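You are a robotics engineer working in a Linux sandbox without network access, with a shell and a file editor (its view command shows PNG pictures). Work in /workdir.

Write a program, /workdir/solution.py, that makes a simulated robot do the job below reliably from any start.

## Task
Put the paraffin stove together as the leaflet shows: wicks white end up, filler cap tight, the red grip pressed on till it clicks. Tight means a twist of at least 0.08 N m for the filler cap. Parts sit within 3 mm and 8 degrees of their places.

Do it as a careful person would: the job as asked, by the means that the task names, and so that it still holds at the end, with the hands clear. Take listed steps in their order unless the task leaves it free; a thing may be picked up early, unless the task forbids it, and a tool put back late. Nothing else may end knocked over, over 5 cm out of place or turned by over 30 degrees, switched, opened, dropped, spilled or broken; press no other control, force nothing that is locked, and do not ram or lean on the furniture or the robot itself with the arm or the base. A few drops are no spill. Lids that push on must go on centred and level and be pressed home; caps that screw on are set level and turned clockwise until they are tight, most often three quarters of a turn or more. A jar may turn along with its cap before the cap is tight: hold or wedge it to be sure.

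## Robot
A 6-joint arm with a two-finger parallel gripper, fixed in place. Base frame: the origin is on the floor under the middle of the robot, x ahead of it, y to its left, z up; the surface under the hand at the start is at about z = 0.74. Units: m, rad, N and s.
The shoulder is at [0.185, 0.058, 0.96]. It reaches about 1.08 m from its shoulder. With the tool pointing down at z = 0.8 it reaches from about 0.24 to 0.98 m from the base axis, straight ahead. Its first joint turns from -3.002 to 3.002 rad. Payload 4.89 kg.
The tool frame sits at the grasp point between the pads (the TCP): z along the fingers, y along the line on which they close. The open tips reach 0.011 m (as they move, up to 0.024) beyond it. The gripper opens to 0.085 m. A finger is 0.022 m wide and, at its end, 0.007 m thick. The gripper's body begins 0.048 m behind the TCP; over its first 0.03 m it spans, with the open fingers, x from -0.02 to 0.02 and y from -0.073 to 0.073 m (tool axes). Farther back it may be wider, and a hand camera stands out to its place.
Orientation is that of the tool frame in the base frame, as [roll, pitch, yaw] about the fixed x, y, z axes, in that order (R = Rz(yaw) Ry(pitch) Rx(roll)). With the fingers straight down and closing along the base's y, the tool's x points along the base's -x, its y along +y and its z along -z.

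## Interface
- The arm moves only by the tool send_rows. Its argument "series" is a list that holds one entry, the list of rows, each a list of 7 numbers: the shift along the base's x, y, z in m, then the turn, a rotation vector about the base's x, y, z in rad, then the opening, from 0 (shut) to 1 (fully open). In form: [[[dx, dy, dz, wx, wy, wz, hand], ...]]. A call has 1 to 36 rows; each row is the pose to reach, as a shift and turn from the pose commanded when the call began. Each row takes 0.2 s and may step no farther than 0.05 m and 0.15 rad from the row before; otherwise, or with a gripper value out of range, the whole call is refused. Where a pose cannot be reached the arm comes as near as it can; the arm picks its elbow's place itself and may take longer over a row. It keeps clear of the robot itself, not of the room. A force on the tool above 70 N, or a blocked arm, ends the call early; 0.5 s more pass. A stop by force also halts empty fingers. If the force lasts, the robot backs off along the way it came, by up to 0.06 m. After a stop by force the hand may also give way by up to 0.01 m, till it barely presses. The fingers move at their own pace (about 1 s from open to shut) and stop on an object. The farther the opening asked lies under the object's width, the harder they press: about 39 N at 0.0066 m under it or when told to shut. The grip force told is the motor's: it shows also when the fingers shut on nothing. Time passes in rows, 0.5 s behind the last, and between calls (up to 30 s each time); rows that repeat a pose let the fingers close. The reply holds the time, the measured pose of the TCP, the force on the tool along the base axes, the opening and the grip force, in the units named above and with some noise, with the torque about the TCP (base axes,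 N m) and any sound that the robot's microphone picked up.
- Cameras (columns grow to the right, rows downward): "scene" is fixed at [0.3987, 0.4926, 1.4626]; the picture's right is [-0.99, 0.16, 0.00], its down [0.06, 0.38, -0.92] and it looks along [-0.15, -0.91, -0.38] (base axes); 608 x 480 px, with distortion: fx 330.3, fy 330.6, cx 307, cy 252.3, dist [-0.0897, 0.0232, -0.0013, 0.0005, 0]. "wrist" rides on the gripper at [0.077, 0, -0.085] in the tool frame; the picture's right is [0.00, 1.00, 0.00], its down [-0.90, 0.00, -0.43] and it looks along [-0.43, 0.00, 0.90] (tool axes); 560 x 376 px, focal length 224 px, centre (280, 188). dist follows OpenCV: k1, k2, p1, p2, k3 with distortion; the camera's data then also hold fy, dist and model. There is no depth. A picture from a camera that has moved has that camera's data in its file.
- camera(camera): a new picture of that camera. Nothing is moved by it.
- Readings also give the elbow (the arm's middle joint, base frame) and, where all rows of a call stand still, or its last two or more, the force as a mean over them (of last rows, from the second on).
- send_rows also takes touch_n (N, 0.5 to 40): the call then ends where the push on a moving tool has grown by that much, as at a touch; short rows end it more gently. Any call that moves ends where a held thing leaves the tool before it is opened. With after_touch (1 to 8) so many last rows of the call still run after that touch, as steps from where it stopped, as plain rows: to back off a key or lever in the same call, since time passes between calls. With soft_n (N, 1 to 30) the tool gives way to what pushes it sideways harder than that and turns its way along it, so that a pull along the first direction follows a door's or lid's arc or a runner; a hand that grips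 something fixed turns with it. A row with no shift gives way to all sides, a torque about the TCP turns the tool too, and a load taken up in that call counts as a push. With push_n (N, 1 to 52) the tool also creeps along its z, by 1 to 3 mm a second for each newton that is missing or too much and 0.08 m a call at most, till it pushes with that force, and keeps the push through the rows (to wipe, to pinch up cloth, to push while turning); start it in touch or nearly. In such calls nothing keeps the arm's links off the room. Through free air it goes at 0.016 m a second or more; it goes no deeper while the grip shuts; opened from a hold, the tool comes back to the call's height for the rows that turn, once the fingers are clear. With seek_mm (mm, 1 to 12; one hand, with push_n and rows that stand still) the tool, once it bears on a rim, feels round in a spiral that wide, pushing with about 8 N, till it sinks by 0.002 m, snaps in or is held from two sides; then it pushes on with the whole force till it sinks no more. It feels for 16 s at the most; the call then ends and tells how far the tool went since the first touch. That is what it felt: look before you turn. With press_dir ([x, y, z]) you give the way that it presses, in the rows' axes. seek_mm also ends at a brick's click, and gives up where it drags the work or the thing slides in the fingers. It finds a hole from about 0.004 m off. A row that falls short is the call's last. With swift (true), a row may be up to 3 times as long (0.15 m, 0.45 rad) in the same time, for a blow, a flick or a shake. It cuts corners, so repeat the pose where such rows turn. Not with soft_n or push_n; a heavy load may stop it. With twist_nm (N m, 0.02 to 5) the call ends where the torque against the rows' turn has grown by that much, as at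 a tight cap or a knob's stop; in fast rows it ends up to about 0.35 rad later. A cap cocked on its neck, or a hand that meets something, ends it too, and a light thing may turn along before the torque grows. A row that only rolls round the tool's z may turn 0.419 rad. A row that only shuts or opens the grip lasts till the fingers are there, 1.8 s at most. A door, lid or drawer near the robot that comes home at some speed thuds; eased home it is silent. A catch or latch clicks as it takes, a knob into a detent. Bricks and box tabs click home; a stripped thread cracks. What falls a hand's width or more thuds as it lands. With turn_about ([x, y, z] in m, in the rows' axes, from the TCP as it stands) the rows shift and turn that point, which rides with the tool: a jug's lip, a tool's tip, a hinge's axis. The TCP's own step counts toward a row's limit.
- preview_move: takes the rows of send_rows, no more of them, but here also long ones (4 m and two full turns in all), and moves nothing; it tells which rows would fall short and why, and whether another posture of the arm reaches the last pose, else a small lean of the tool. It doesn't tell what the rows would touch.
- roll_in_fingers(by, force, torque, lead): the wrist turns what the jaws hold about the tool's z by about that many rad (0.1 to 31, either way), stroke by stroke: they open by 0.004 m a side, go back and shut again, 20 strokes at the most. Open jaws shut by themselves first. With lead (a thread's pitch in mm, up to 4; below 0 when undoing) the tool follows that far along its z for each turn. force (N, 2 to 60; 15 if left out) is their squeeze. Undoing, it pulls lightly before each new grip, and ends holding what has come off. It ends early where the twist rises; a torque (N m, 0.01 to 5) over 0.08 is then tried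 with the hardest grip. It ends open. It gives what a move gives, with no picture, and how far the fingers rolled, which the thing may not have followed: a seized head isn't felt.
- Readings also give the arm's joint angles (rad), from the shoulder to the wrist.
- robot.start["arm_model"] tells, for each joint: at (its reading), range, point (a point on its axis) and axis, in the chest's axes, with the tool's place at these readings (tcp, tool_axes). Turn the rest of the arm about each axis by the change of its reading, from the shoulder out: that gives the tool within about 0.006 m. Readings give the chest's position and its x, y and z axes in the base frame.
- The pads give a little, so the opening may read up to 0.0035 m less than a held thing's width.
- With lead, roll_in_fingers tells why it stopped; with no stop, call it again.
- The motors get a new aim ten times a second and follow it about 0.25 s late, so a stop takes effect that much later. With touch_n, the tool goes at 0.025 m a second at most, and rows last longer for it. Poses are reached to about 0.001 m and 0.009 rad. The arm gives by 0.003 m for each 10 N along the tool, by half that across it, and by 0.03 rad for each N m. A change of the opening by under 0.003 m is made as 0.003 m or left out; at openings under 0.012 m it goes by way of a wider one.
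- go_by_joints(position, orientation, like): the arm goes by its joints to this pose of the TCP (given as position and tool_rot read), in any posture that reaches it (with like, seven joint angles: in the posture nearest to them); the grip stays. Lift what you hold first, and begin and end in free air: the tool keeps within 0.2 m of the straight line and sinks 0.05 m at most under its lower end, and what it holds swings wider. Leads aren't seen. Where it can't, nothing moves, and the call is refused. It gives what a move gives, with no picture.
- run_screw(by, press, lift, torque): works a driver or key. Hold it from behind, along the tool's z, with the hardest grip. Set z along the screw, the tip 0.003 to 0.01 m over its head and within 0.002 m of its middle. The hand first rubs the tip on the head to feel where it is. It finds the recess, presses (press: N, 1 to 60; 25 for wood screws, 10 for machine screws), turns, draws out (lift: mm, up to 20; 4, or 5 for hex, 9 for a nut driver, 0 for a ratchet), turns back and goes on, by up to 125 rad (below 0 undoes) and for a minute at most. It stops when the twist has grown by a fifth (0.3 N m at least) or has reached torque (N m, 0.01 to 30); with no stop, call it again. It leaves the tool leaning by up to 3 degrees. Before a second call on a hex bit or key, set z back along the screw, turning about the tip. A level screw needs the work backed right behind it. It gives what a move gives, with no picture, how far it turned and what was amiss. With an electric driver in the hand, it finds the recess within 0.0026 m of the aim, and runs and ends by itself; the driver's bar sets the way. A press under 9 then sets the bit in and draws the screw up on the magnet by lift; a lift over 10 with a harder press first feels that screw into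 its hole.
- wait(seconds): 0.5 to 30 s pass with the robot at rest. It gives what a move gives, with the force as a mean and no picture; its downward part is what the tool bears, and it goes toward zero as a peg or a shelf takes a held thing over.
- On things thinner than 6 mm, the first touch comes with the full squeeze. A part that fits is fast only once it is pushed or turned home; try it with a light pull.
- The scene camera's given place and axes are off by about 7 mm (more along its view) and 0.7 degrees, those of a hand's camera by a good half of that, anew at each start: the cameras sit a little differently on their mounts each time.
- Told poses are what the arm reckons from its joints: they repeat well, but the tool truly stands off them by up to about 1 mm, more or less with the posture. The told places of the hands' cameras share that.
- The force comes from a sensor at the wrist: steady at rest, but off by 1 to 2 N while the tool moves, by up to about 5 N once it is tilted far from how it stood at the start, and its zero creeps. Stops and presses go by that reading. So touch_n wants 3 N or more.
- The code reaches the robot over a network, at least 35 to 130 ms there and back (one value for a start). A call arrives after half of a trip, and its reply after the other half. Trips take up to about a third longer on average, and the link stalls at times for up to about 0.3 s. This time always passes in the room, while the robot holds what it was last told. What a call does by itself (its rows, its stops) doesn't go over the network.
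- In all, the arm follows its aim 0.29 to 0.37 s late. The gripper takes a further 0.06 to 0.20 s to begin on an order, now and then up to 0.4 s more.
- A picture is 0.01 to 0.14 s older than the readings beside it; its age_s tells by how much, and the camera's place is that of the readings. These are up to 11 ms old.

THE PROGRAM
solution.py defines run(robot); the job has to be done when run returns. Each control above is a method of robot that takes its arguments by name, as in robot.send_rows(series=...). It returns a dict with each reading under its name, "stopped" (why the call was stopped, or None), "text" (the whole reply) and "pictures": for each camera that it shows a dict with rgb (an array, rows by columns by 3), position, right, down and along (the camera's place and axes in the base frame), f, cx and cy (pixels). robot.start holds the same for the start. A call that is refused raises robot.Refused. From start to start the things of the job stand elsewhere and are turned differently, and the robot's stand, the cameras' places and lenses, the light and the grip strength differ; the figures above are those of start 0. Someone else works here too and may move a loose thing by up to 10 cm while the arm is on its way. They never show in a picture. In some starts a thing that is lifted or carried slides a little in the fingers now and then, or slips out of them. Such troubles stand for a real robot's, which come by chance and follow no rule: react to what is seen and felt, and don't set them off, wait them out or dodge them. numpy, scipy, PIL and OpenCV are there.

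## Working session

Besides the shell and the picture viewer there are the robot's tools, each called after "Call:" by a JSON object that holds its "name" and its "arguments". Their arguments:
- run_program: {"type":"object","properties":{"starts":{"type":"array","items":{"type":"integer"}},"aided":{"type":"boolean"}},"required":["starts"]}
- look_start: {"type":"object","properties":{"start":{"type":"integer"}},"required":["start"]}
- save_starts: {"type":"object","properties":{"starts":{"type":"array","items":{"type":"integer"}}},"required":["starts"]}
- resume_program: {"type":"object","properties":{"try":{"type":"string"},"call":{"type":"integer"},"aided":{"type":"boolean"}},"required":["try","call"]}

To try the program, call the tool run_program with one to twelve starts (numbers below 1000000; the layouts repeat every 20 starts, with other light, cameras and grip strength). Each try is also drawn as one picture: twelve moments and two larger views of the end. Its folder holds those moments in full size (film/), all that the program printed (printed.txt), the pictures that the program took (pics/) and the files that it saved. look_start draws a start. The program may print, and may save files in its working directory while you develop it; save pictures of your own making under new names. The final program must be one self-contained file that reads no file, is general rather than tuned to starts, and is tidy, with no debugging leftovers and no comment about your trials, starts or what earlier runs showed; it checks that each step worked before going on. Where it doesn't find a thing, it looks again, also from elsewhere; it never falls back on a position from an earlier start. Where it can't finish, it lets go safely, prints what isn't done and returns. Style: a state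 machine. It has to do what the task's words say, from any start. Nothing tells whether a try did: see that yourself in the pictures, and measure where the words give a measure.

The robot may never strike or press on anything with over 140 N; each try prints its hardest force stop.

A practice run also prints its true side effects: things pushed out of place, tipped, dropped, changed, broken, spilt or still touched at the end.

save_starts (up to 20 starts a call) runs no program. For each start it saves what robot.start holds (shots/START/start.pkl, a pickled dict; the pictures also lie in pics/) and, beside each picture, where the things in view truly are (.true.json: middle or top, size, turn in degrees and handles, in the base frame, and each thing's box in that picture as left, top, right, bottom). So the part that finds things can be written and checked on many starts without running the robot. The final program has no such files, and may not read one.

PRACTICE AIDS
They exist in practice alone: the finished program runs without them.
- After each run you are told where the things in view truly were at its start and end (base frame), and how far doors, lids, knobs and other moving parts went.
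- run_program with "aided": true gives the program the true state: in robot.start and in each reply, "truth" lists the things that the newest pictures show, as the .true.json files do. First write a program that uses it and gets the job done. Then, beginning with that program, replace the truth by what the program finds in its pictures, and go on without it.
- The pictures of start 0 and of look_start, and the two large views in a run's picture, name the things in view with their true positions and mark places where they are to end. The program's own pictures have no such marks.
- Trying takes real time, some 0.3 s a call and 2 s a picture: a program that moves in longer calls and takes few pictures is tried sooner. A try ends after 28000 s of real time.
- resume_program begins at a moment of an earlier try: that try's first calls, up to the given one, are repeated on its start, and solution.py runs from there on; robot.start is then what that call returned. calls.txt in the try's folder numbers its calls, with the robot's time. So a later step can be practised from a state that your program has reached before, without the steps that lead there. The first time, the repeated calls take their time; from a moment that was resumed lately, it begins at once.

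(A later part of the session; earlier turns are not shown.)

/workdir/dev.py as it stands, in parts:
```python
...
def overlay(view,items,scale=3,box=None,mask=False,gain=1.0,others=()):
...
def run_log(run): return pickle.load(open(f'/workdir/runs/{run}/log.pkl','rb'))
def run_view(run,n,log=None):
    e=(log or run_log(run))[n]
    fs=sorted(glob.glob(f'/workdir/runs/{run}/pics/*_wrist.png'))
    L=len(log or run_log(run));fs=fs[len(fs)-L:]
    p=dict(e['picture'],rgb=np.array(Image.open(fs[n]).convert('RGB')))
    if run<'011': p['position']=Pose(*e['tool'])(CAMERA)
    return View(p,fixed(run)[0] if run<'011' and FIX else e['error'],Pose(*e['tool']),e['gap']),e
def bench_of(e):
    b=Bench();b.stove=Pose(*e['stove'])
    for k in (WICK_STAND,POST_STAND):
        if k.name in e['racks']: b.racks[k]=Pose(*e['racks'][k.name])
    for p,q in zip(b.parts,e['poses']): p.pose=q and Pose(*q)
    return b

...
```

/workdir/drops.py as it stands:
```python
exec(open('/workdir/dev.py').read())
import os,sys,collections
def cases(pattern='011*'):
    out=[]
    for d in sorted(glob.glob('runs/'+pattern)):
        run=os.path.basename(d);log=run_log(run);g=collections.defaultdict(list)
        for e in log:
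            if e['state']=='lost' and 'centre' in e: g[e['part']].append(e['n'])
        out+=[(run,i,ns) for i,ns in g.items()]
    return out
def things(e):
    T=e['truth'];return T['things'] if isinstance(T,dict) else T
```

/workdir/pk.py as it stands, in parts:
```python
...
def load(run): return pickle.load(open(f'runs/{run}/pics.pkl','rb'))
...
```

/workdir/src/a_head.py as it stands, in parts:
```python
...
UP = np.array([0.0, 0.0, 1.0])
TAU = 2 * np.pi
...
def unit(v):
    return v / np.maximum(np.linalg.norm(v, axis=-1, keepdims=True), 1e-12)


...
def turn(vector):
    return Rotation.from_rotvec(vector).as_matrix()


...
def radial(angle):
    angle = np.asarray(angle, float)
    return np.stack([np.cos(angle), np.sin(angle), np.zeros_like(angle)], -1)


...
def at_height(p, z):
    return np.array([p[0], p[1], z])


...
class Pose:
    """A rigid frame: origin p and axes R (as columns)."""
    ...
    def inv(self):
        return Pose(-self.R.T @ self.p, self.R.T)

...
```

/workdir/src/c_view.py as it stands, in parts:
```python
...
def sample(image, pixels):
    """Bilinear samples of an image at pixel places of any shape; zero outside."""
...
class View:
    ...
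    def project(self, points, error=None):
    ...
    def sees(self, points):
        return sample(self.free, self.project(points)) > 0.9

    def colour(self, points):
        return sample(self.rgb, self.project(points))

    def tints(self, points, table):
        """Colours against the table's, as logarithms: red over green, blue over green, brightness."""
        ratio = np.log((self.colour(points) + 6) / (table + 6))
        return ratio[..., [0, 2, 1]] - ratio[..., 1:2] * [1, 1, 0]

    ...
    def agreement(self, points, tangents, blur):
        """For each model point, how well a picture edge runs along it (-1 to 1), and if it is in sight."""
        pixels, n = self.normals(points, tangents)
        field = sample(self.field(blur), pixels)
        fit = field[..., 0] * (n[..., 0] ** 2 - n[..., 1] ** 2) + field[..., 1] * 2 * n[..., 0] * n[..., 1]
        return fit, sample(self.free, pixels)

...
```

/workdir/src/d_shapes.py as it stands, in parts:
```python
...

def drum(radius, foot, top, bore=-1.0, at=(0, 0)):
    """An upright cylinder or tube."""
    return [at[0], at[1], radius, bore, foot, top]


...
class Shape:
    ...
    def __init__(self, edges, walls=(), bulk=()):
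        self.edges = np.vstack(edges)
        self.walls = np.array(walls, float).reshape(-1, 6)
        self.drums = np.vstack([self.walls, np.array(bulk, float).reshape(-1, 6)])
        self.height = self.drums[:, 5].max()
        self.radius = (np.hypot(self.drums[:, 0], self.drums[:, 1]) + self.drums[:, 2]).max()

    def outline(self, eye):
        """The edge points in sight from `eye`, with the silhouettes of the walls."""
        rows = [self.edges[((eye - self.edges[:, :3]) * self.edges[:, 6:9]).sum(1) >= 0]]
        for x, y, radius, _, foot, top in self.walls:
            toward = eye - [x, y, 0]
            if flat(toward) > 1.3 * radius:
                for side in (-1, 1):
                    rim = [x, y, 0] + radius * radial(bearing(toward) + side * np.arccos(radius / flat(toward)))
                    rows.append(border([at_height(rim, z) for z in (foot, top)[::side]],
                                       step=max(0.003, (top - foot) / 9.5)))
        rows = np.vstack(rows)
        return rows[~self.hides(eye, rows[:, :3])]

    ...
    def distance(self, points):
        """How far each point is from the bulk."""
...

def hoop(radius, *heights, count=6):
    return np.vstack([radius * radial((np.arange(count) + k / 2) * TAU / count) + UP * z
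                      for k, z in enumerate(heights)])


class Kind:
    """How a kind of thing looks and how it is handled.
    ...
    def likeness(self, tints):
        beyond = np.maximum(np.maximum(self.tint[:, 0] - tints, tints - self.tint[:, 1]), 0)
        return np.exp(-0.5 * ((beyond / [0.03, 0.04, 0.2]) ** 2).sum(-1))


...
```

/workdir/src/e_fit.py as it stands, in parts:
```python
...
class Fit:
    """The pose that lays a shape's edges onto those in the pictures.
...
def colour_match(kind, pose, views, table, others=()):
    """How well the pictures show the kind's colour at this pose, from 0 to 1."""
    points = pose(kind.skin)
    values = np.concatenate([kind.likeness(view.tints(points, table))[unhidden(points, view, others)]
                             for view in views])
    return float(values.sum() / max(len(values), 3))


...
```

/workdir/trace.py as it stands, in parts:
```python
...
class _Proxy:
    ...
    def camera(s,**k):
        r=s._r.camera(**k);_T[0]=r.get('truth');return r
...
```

View /workdir/v/a.png

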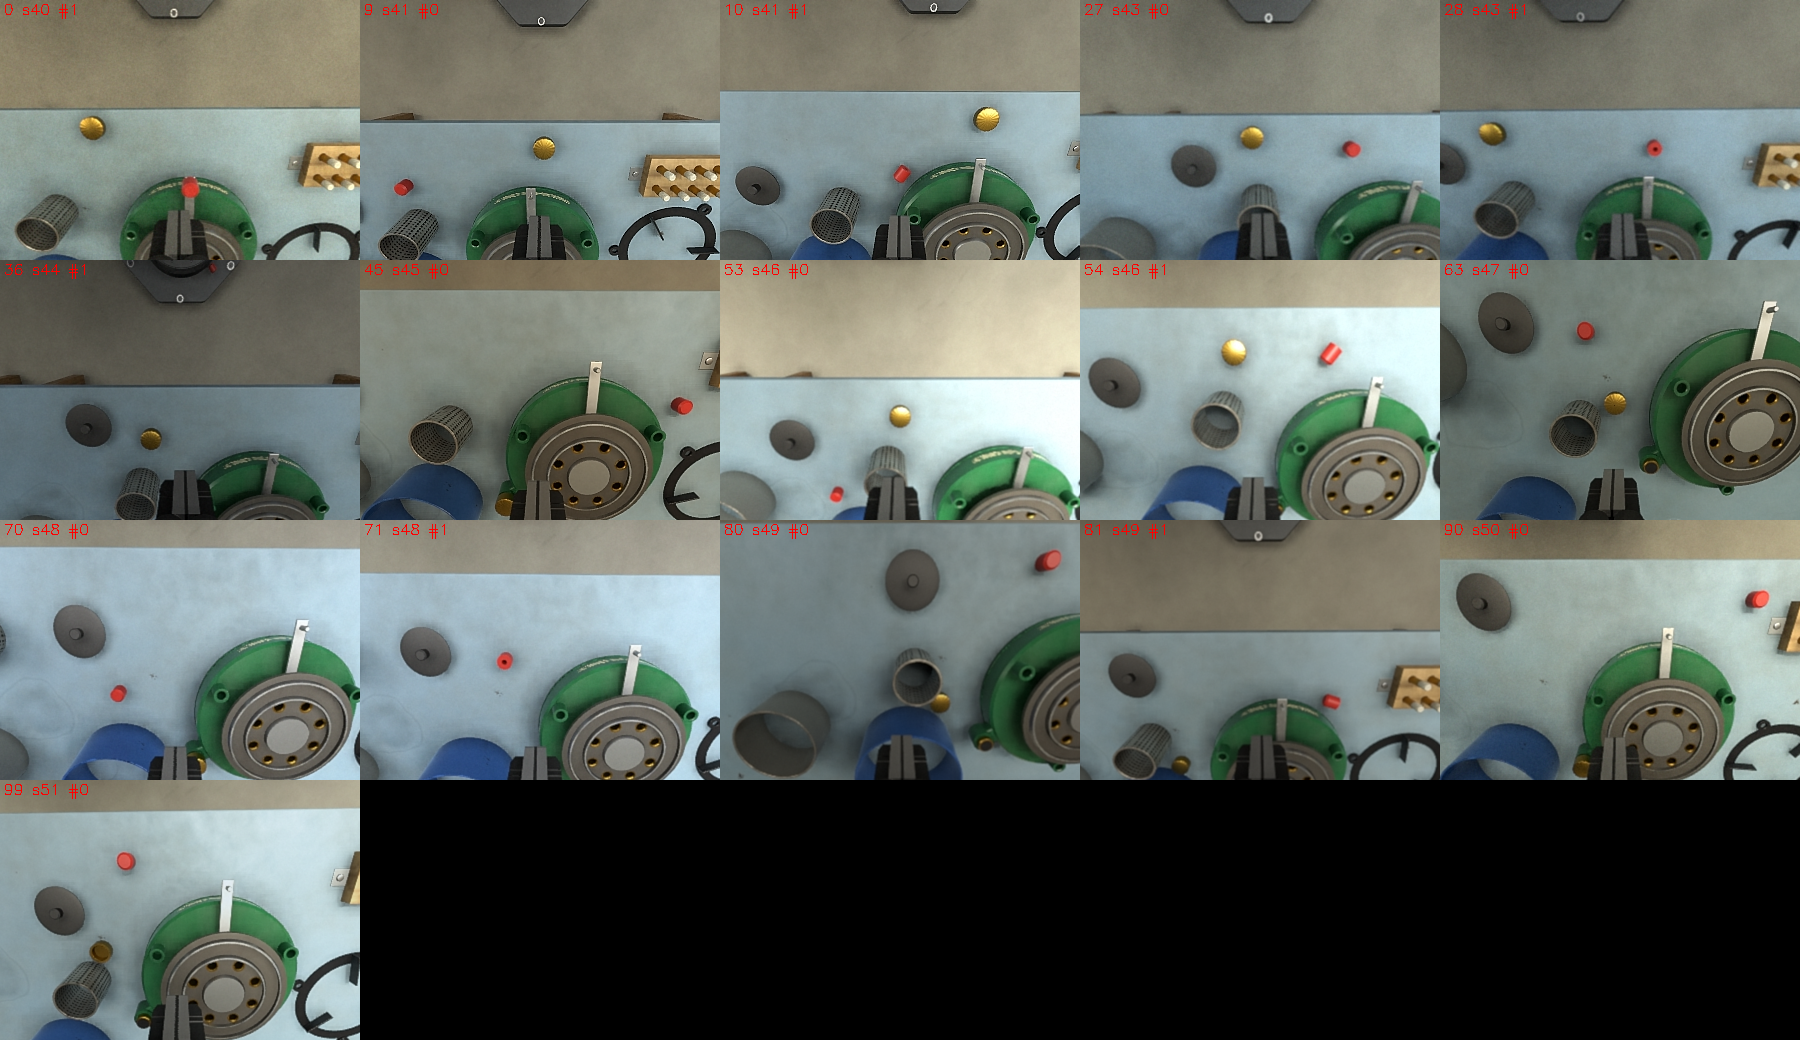

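View /workdir/v/b.png

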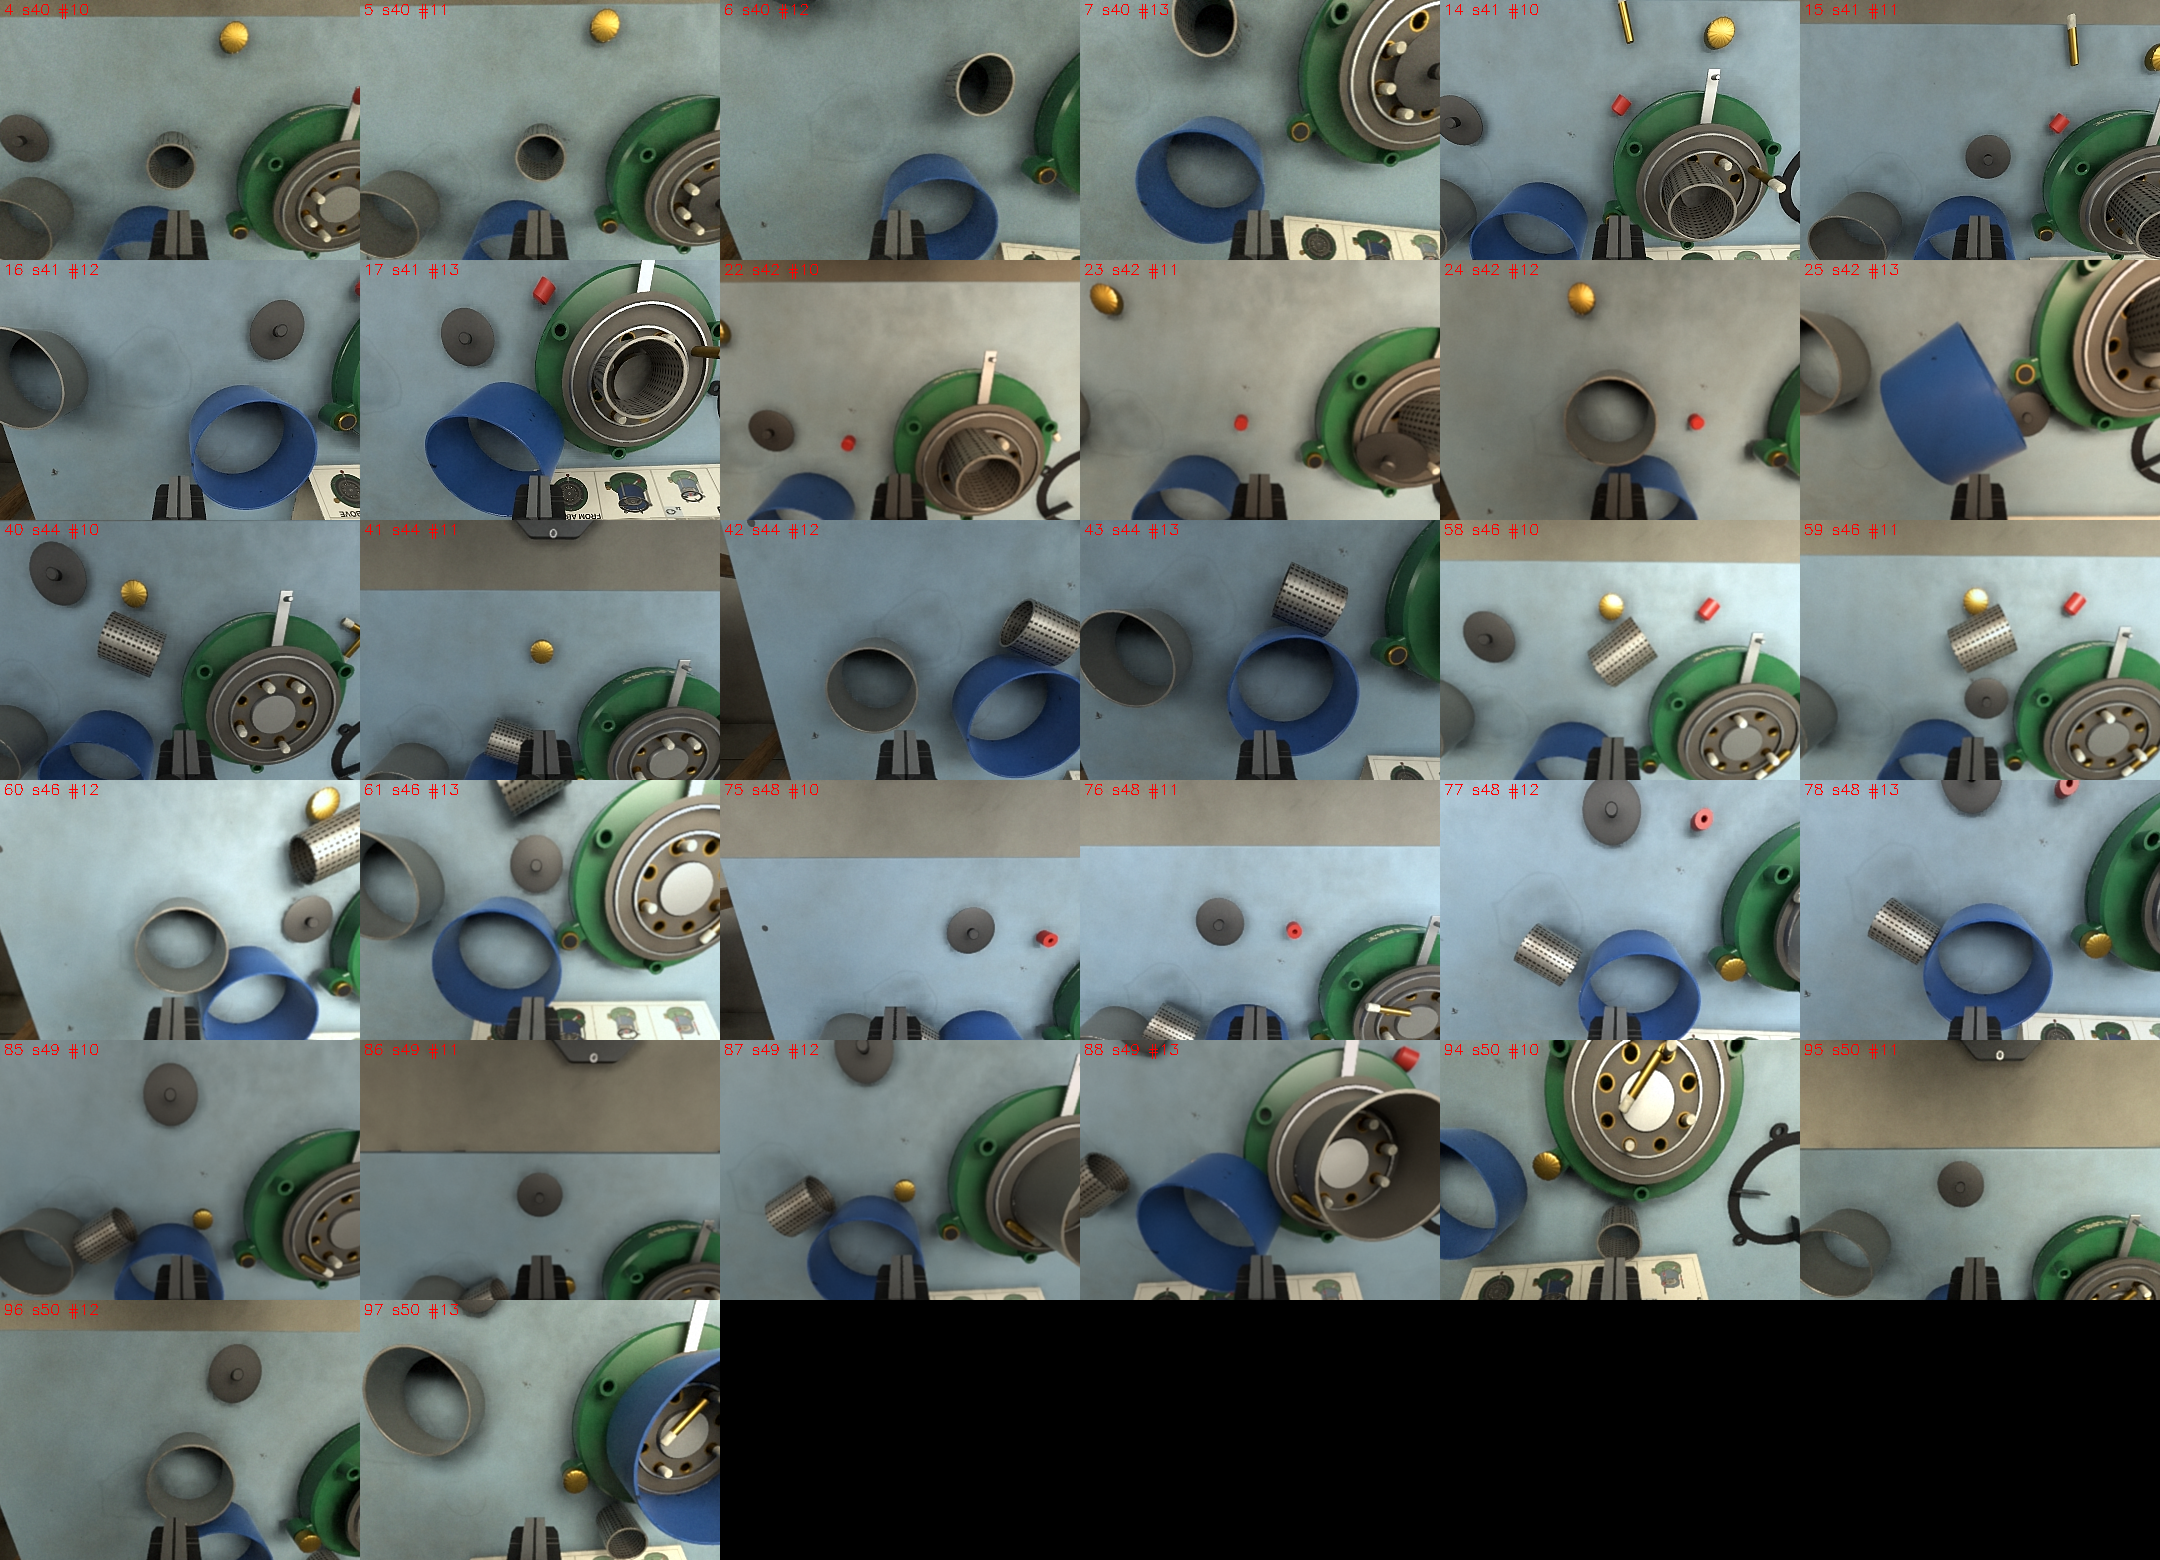

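View /workdir/v/c.png

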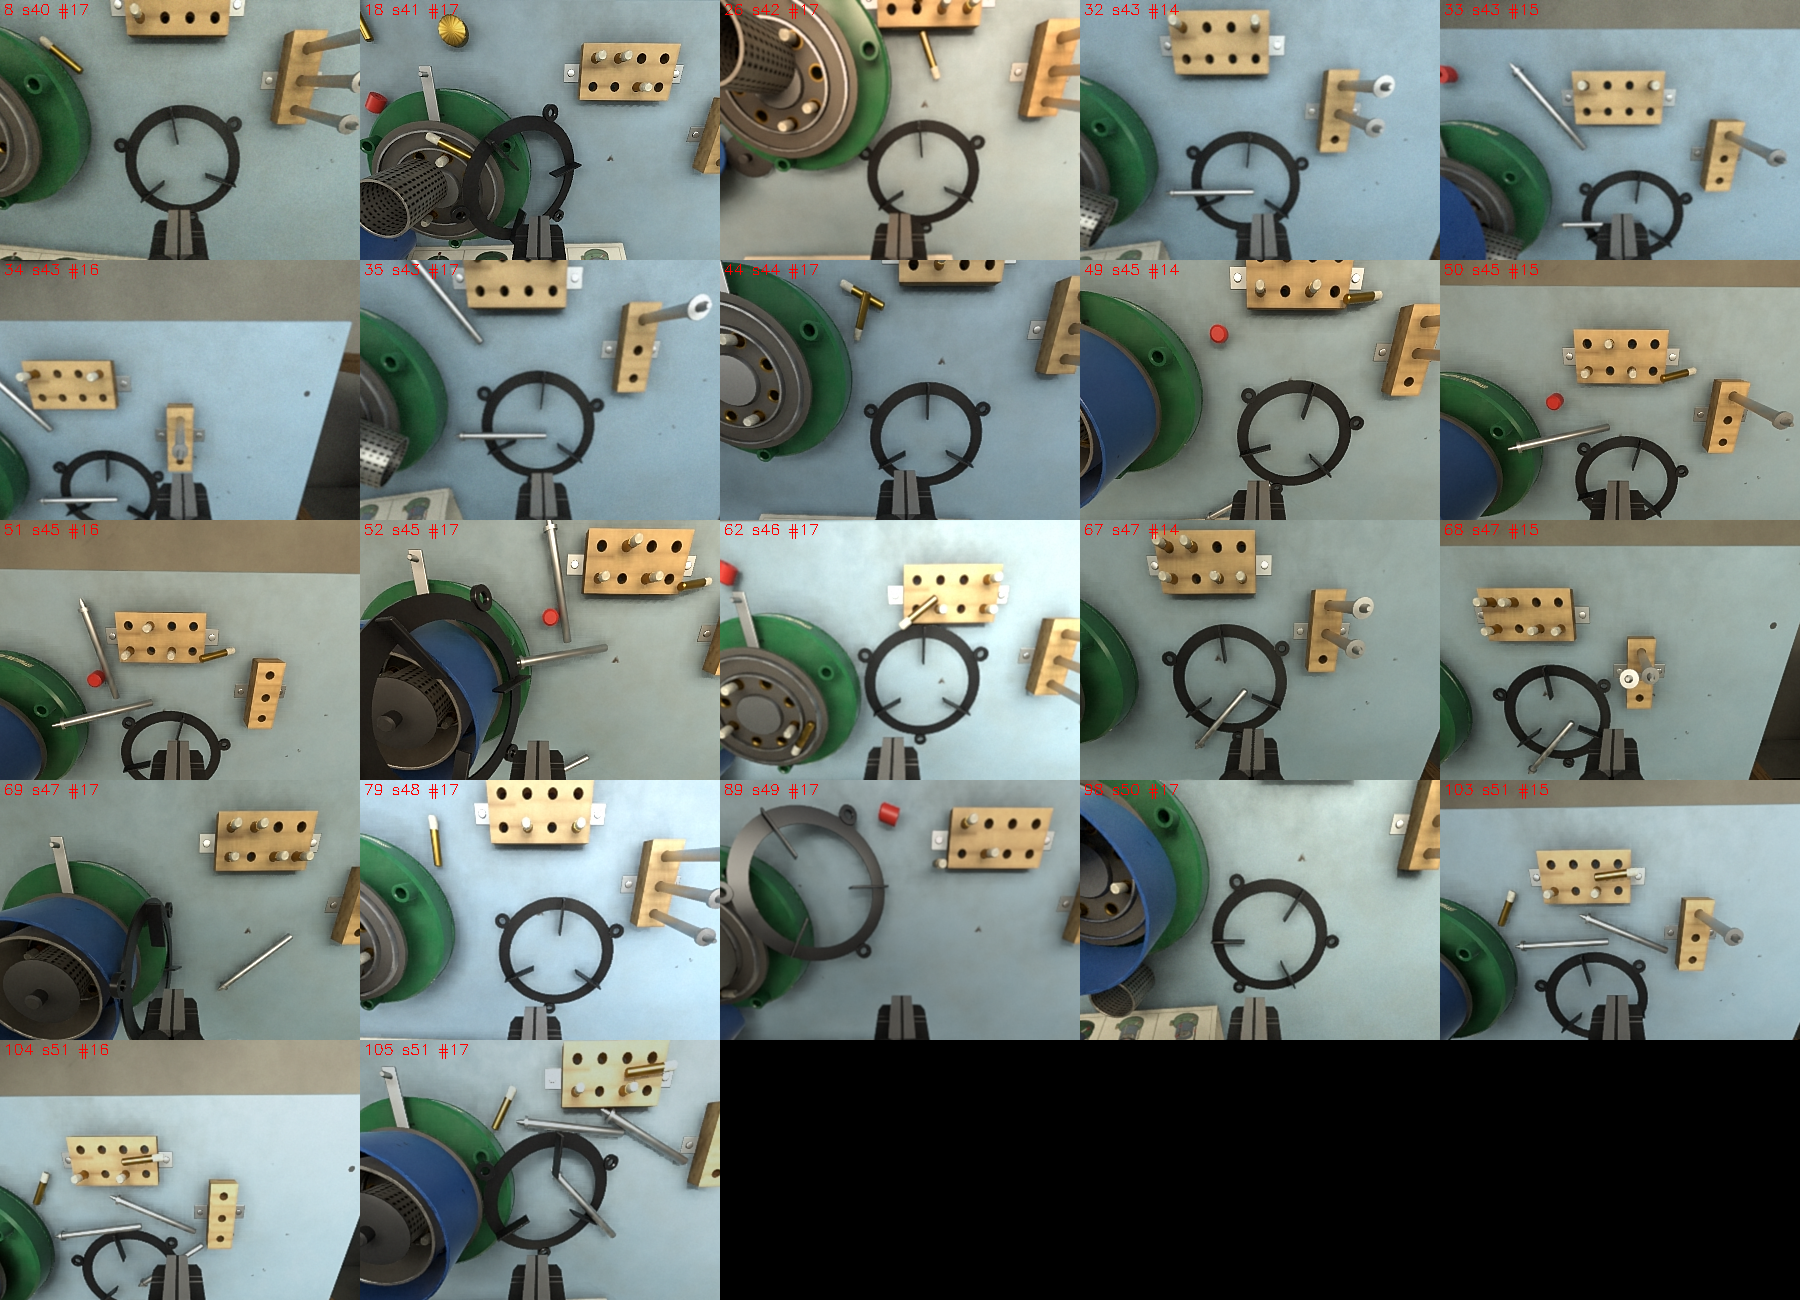

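View /workdir/v/d.png

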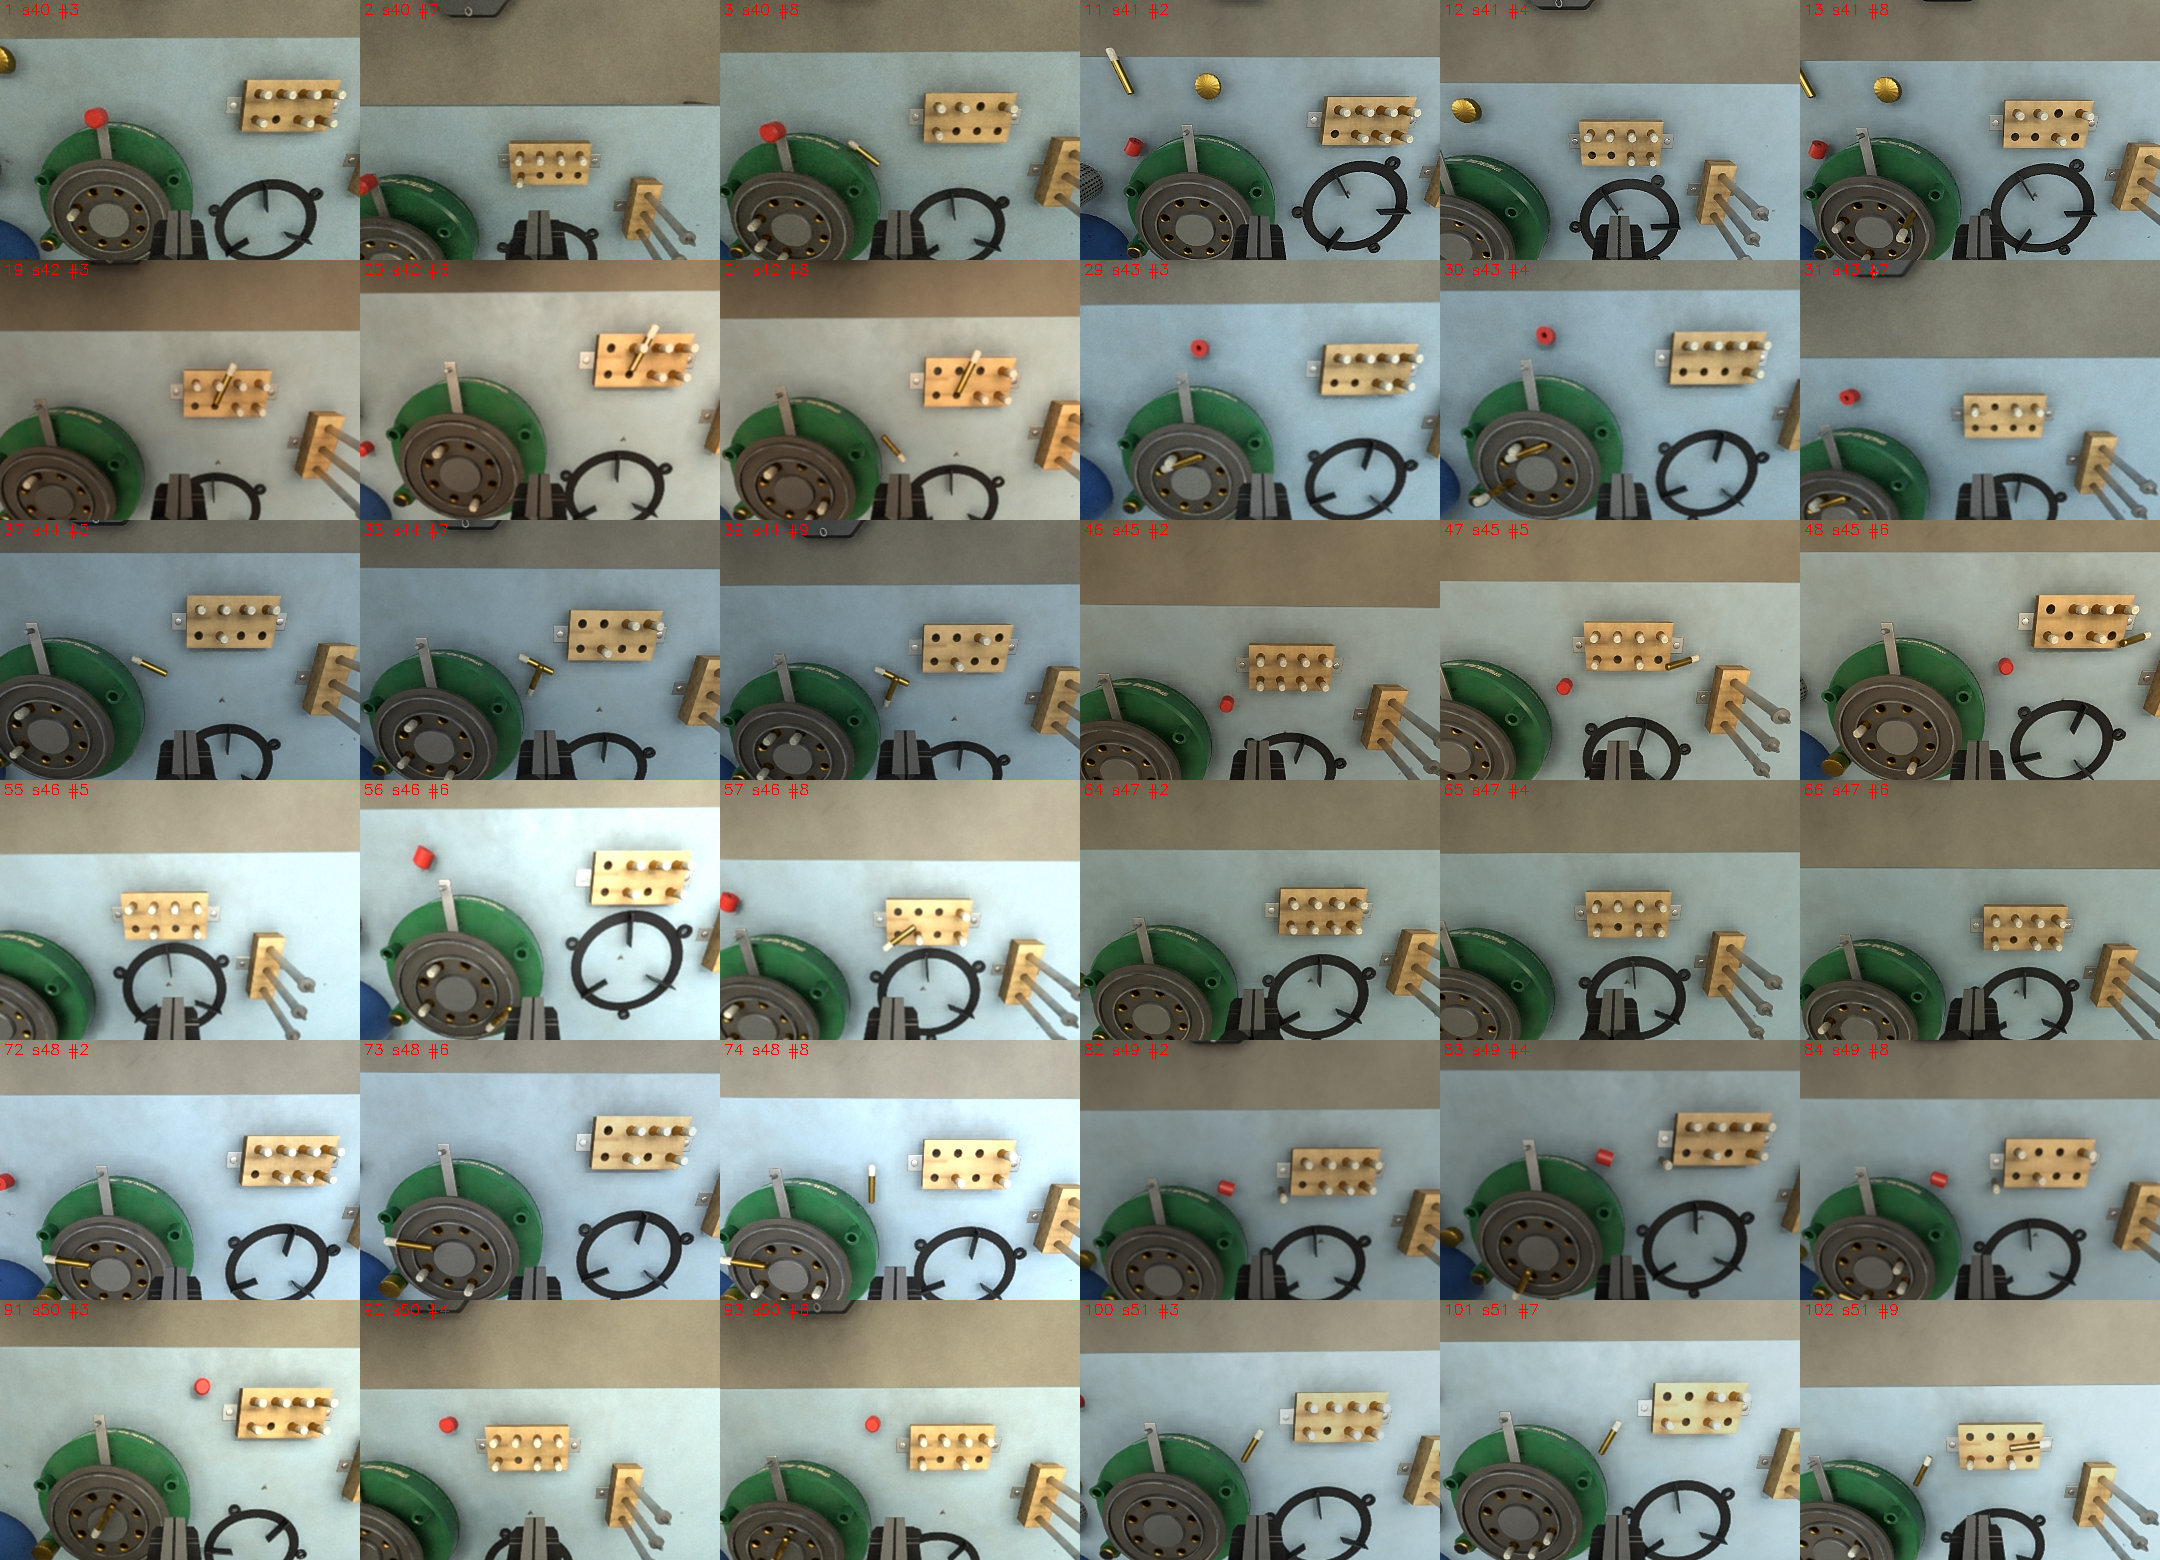

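```bash
cd /workdir && python3 - <<'EOF'
p='src/d_shapes.py';s=open(p).read()
s=s.replace('''        self.radius = (np.hypot(self.drums[:, 0], self.drums[:, 1]) + self.drums[:, 2]).max()
''','''        self.radius = (np.hypot(self.drums[:, 0], self.drums[:, 1]) + self.drums[:, 2]).max()
        self.middle = UP * self.height / 2
        self.cloud = np.vstack([hoop(radius, z, count=int(4 + radius / 0.004)) + [x, y, 0]
                                for x, y, radius, _, foot, top in self.drums
                                for z in np.linspace(foot, top, 2 + int((top - foot) / 0.03))])
''')
s=s.replace('''        rows = [self.edges[((eye - self.edges[:, :3]) * self.edges[:, 6:9]).sum(1) >= 0]]
''','''        if eye[2] > self.height:
            rows = [self.edges[((eye - self.edges[:, :3]) * self.edges[:, 6:9]).sum(1) >= 0]]
        else:
            rows = [self.edges * (np.arange(12) < 6)]
''')
h='''def hoop(radius, *heights, count=6):
    return np.vstack([radius * radial((np.arange(count) + k / 2) * TAU / count) + UP * z
                      for k, z in enumerate(heights)])


'''
s=s.replace(h,'').replace('def drum(',h+'def drum(',1)
open(p,'w').write(s)
EOF
cat > src/e_tumble.py <<'EOF'


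# ---------------------------------------------------------------- finding a part that has fallen

def coloured_places(kind, views, table, centre, span):
    """Places in the air above the table that show the kind's colour in nearly all the views."""
    steps = np.arange(-span, span, 0.004)
    grid = centre + np.stack(np.meshgrid(steps, steps, np.arange(0.004, 0.23, 0.005)), -1).reshape(-1, 3)
    votes, against = np.zeros(len(grid)), np.zeros(len(grid))
    for view in views:
        seen = view.sees(grid)
        like = sample(kind.likeness(view.tints(None, table)).astype(np.float32), view.project(grid))
        keep = against + seen * (1 - like) < 0.3 * len(views) + 0.2
        grid, votes, against = grid[keep], (votes + seen * like)[keep], (against + seen * (1 - like))[keep]
    return grid[votes > np.maximum(1.4 * against, 1.2)]


def rough_merit(kind, middles, axes, views, table, blur):
    """How well edges and colour bear out each of many poses."""
    shape, across = kind.shape, axes.transpose(0, 2, 1)
    edges, axis = shape.edges[::1 + len(shape.edges) // (30 if len(shape.walls) else 80)], axes[:, None, :, 2]

    def placed(points):
        return middles[:, None] + (points - shape.middle) @ across

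    fits, counts, colours = 0, 0, 0
    for view in views:
        points, tangents = [placed(edges[:, :3])], [edges[:, 3:6] @ across]
        for _, _, radius, _, foot, top in shape.walls[:1]:
            spine = placed(np.linspace(foot, top, 4 + int((top - foot) / 0.01))[1:-1, None] * UP)
            side = np.cross(axis, view.camera.p - spine)
            near = np.minimum(radius / (np.linalg.norm(side, axis=2, keepdims=True) + 1e-6), 1)
            for sign in (-1, 1):
                points.append(spine + radius * (near * np.cross(unit(side), axis)
                                                + sign * np.sqrt(1 - near ** 2) * unit(side)))
                tangents.append(np.broadcast_to(axis, spine.shape))
        fit, seen = view.agreement(np.hstack(points), np.hstack(tangents), blur)
        skin = placed(kind.skin)
        fits, counts = fits + (fit * seen).mean(1), counts + seen.mean(1)
        colours = colours + kind.likeness(view.tints(skin, table)).mean(1) * seen.mean(1)
    return (fits / (counts + 0.5) + 0.03 * blur) * np.sqrt(colours / (counts + 0.5))


def gaps(points, level, others):
    """How far each point is from the table and from all the things."""
    flat_points = points.reshape(-1, 3)
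    gap = flat_points[:, 2] - level
    for shape, pose in others:
        near = np.linalg.norm(flat_points - pose(shape.middle), axis=1) < np.hypot(shape.radius, shape.height / 2) + 0.03
        gap[near] = np.minimum(gap[near], shape.distance(pose.inv()(flat_points[near])))
    return gap.reshape(points.shape[:-1])


def tumbled_guesses(kind, views, table, centre, span, others):
    """Poses in any attitude that the pictures suggest, bred from random ones; the best first."""
    shape, random = kind.shape, np.random.default_rng(len(views))
    places = coloured_places(kind, views, table, centre, span)
    places = places[gaps(places, centre[2], others) > 0.001]
    if not len(places):
        return []
    _, cell, crowd = np.unique(np.round(places / 0.02), axis=0, return_inverse=True, return_counts=True)
    weights, count = crowd[cell.ravel()] ** -0.5, 40000
    tilts = np.where(random.random(count) < 0.6, random.choice([0, 0.5, 0.5, 1], count) * np.pi,
                     np.arccos(random.uniform(-1, 1, count)))
    axes = Rotation.from_euler("ZYZ", np.stack([random.uniform(0, TAU, count), tilts,
                                                random.uniform(0, TAU, count)], 1)).as_matrix()
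    offsets = kind.skin[random.integers(len(kind.skin), size=count)] - shape.middle
    middles = places[random.choice(len(places), count, p=weights / weights.sum())] - (axes @ offsets[..., None])[..., 0]
    lever, cloud = max(shape.height / 2, shape.radius), shape.cloud[::1 + len(shape.cloud) // 60] - shape.middle
    for blur, spread in ((4, 0.006), (3, 0.005), (3, 0.004), (2, 0.003), (2, 0.002), (1, 0.0015), (1, 0.001), (1, 0)):
        above = (middles[:, 2:] + axes[:, 2] @ cloud.T).min(1) > centre[2] - 0.003 - spread
        middles, axes = middles[above], axes[above]
        order = np.argsort(-rough_merit(kind, middles, axes, views, table, blur))
        niches = np.hstack([np.round(middles / 0.015), np.round(axes[:, :, 2] * 1.2)])[order]
        order = order[np.sort(np.unique(niches, axis=0, return_index=True)[1])][:1500]
        room = gaps(middles[order, None] + cloud @ axes[order].transpose(0, 2, 1), centre[2], others)
        order = order[((room < -0.003 - spread).mean(1) < 0.1) & (room.min(1) < 0.012 + 2 * spread)][:200]
        middles, axes = middles[order], axes[order]
        if spread and len(order):
            steps = random.normal(size=(len(order), 25, 6)) * spread * random.uniform(0.3, 1.3, (len(order), 25, 1))
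            steps[:, 0] = 0
            middles = (middles[:, None] + steps[..., :3]).reshape(-1, 3)
            axes = turn(steps[..., 3:].reshape(-1, 3) / lever) @ np.repeat(axes, 25, 0)
    return [Pose(middle - axis @ shape.middle, axis) for middle, axis in zip(middles, axes)]


def fit_loose(kind, pose, views, others):
    """Fit a part that may have any attitude."""
    shape = kind.shape
    slack = [0.003] * 3 + [0.003 / max(shape.height / 2, shape.radius)] * 3
    return Fit(shape, pose, views, slack, others, Pose(pose(shape.middle)), spans=(3, 3, 2, 1.5))
EOF
python3 - <<'EOF'
p='/workdir/src/c_view.py';s=open(p).read()
s=s.replace('''        ratio = np.log((self.colour(points) + 6) / (table + 6))''','''        ratio = np.log(((self.rgb if points is None else self.colour(points)) + 6) / (table + 6))''')
open(p,'w').write(s)
EOF
nproc; free -g | head -2
cat > t25.py <<'EOF'
import os
os.environ['OMP_NUM_THREADS']=os.environ['OPENBLAS_NUM_THREADS']='1'
exec(open('/workdir/drops.py').read())
cv2.setNumThreads(1)
from multiprocessing import Pool
C=cases()
def true_of(kind,log,ns):
    w=kind.name.split()
    T={tuple(t['centre']):t for n in ns for t in things(log[n]) if w[-1] in t['name'] and (w[-1]!='sleeve' or w[0] in t['name'])}
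    return list(T.values())
def do(k):
    run,i,ns=C[k];log=run_log(run);V=[run_view(run,n,log)[0] for n in ns];e=log[ns[0]];b=bench_of(e);part=b.parts[i];kind=part.kind
    t=time.time();others=b.things(part);c=at_height(e['centre'],b.level)
    G=tumbled_guesses(kind,V,e['table'],c,0.35,others);t1=time.time()-t
    R=[]
    for j,g in enumerate(G[:20]):
        f=fit_loose(kind,g,V,others);col=colour_match(kind,f.pose,V,e['table'],others)
        R.append((f.support*col**.3,f.support,col,f.count,j,f.pose))
    R.sort(key=lambda r:-r[0]);T=true_of(kind,log,ns)
    s=f'{k} s{run[-2:]} {kind.name[:8]:8s} {t1:.0f}+{time.time()-t-t1:.0f}s '
    def d(p):
        if not T: return 999,-1
        m=p(kind.shape.middle);t=min(T,key=lambda t:np.linalg.norm(t['centre']-m));return 1000*np.linalg.norm(t['centre']-m),t['tilt']
    for r in R[:1]: s+='sup %.2f col %.2f n%d j%d tilt %.0f | d %.1f tilt %d'%(*r[1:5],np.degrees(r[5].tilt),*d(r[5]))
    return s,[(*r[:5],r[5].p,r[5].R) for r in R]
if __name__=='__main__':
    sel=[k for k,c in enumerate(C) if len(sys.argv)<2 or c[1] in eval(sys.argv[1])]
    sel.sort(key=lambda k:(min(C[k][1],2) if C[k][1]<10 else 14 if 14<=C[k][1]<17 else C[k][1]))
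    out=pickle.load(open('found.pkl','rb')) if os.path.exists('found.pkl') else {}
    with Pool(os.cpu_count()) as P:
        for k,(s,R) in zip(sel,P.imap(do,sel)): print(s,flush=True);out[k]=R
    pickle.dump(out,open('found.pkl','wb'))
EOF
timeout 570 python3 t25.py "range(2,10)"
```

```text
2
               total        used        free      shared  buff/cache   available
Mem:               3           0           3           0           0           3
1 s40 wick     4+1s sup 0.59 col 0.99 n83 j9 tilt 1 | d 126.9 tilt 0
2 s40 wick     4+1s sup 0.67 col 0.95 n132 j14 tilt 114 | d 24.5 tilt 0
3 s40 wick     4+1s sup 0.62 col 1.00 n76 j14 tilt 175 | d 169.1 tilt 0
11 s41 wick     4+1s sup 0.66 col 1.00 n103 j1 tilt 180 | d 167.7 tilt 0
12 s41 wick     4+1s sup 0.68 col 1.00 n71 j4 tilt 173 | d 168.3 tilt 0
13 s41 wick     4+1s sup 0.84 col 1.00 n239 j1 tilt 1 | d 0.4 tilt 0
19 s42 wick     4+1s sup 0.81 col 1.00 n97 j9 tilt 154 | d 201.0 tilt 0
20 s42 wick     4+1s sup 0.64 col 1.00 n85 j12 tilt 2 | d 141.3 tilt 0
21 s42 wick     4+1s sup 0.74 col 0.67 n89 j15 tilt 163 | d 204.8 tilt 0
29 s43 wick     4+1s sup 0.69 col 0.97 n107 j1 tilt 179 | d 167.0 tilt 0
30 s43 wick     4+1s sup 0.49 col 1.00 n149 j14 tilt 78 | d 247.1 tilt 21
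31 s43 wick     4+1s sup 0.53 col 0.91 n142 j16 tilt 73 | d 27.9 tilt 0
37 s44 wick     4+1s sup 0.68 col 0.99 n92 j12 tilt 29 | d 175.1 tilt 0
38 s44 wick     4+1s sup 0.58 col 1.00 n59 j3 tilt 5 | d 169.5 tilt 0
39 s44 wick     4+1s sup 0.63 col 0.97 n49 j13 tilt 7 | d 186.7 tilt 0
46 s45 wick     4+1s sup 0.59 col 1.00 n179 j2 tilt 114 | d 231.0 tilt 0
47 s45 wick     4+1s sup 0.86 col 1.00 n82 j14 tilt 141 | d 310.8 tilt 0
48 s45 wick     4+1s sup 0.65 col 0.97 n86 j9 tilt 178 | d 153.1 tilt 118
55 s46 wick     4+1s sup 0.65 col 1.00 n99 j2 tilt 175 | d 174.9 tilt 0
56 s46 wick     4+1s sup 0.72 col 1.00 n102 j1 tilt 178 | d 167.2 tilt 0
57 s46 wick     4+1s sup 0.71 col 0.97 n44 j14 tilt 70 | d 211.7 tilt 0
64 s47 wick     4+1s sup 0.69 col 0.99 n108 j18 tilt 178 | d 157.3 tilt 0
65 s47 wick     4+1s sup 0.66 col 1.00 n191 j17 tilt 63 | d 106.5 tilt 0
66 s47 wick     4+1s sup 0.59 col 1.00 n229 j12 tilt 107 | d 83.2 tilt 0
72 s48 wick     4+1s sup 0.71 col 0.91 n109 j10 tilt 179 | d 161.1 tilt 0
73 s48 wick     4+1s sup 0.60 col 1.00 n186 j8 tilt 71 | d 234.6 tilt 0
74 s48 wick     4+1s sup 0.87 col 1.00 n258 j0 tilt 88 | d 1.9 tilt 90
82 s49 wick     4+1s sup 0.64 col 1.00 n93 j17 tilt 172 | d 157.8 tilt 0
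83 s49 wick     4+1s sup 0.66 col 1.00 n106 j14 tilt 179 | d 167.9 tilt 0
84 s49 wick     4+1s sup 0.69 col 1.00 n120 j14 tilt 144 | d 189.1 tilt 90
91 s50 wick     4+1s sup 0.69 col 0.94 n107 j11 tilt 178 | d 160.2 tilt 0
92 s50 wick     4+1s sup 0.56 col 0.99 n64 j5 tilt 11 | d 177.0 tilt 0
93 s50 wick     4+1s sup 0.99 col 1.00 n28 j13 tilt 160 | d 152.2 tilt 0
100 s51 wick     4+1s sup 0.60 col 1.00 n67 j15 tilt 171 | d 149.4 tilt 0
101 s51 wick     4+1s sup 0.80 col 0.98 n270 j19 tilt 87 | d 3.0 tilt 90
102 s51 wick     4+1s sup 0.58 col 1.00 n149 j9 tilt 69 | d 89.0 tilt 0
```

```bash
cd /workdir && cat > t26.py <<'EOF'
exec(open('/workdir/drops.py').read())
C=cases();F=pickle.load(open('found.pkl','rb'))
sel=eval(sys.argv[1]);rank=int(sys.argv[2]) if len(sys.argv)>2 else 0
rows=[]
for k in sel:
    run,i,ns=C[k];log=run_log(run);b=bench_of(log[ns[0]]);part=b.parts[i];kind=part.kind
    if len(F[k])<=rank: continue
    po=Pose(*F[k][rank][5:7]);m=po(kind.shape.middle)
    ims=[]
    for n in ns[:4]:
        v=run_view(run,n,log)[0];sc=3 if kind.shape.radius<.02 and kind.shape.height<.1 else 1
        ims.append(overlay(v,[(kind.shape,po)],sc,200,others=b.things(part)))
    cv2.putText(ims[0],f'{k} '+' '.join('%d'%x for x in 1000*b.stove.inv()(m)),(3,14),0,.5,(0,0,255),1)
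    rows.append(np.hstack(ims))
if len(rows)%2: rows.append(rows[0]*0)
cv2.imwrite('v/a.png',np.vstack([np.hstack(rows[i:i+2]) for i in range(0,len(rows),2)]))
EOF
python3 t26.py "[1,2,3,11,19,31,46,47,65,66,93,101]"
```

```text
(no output)
```

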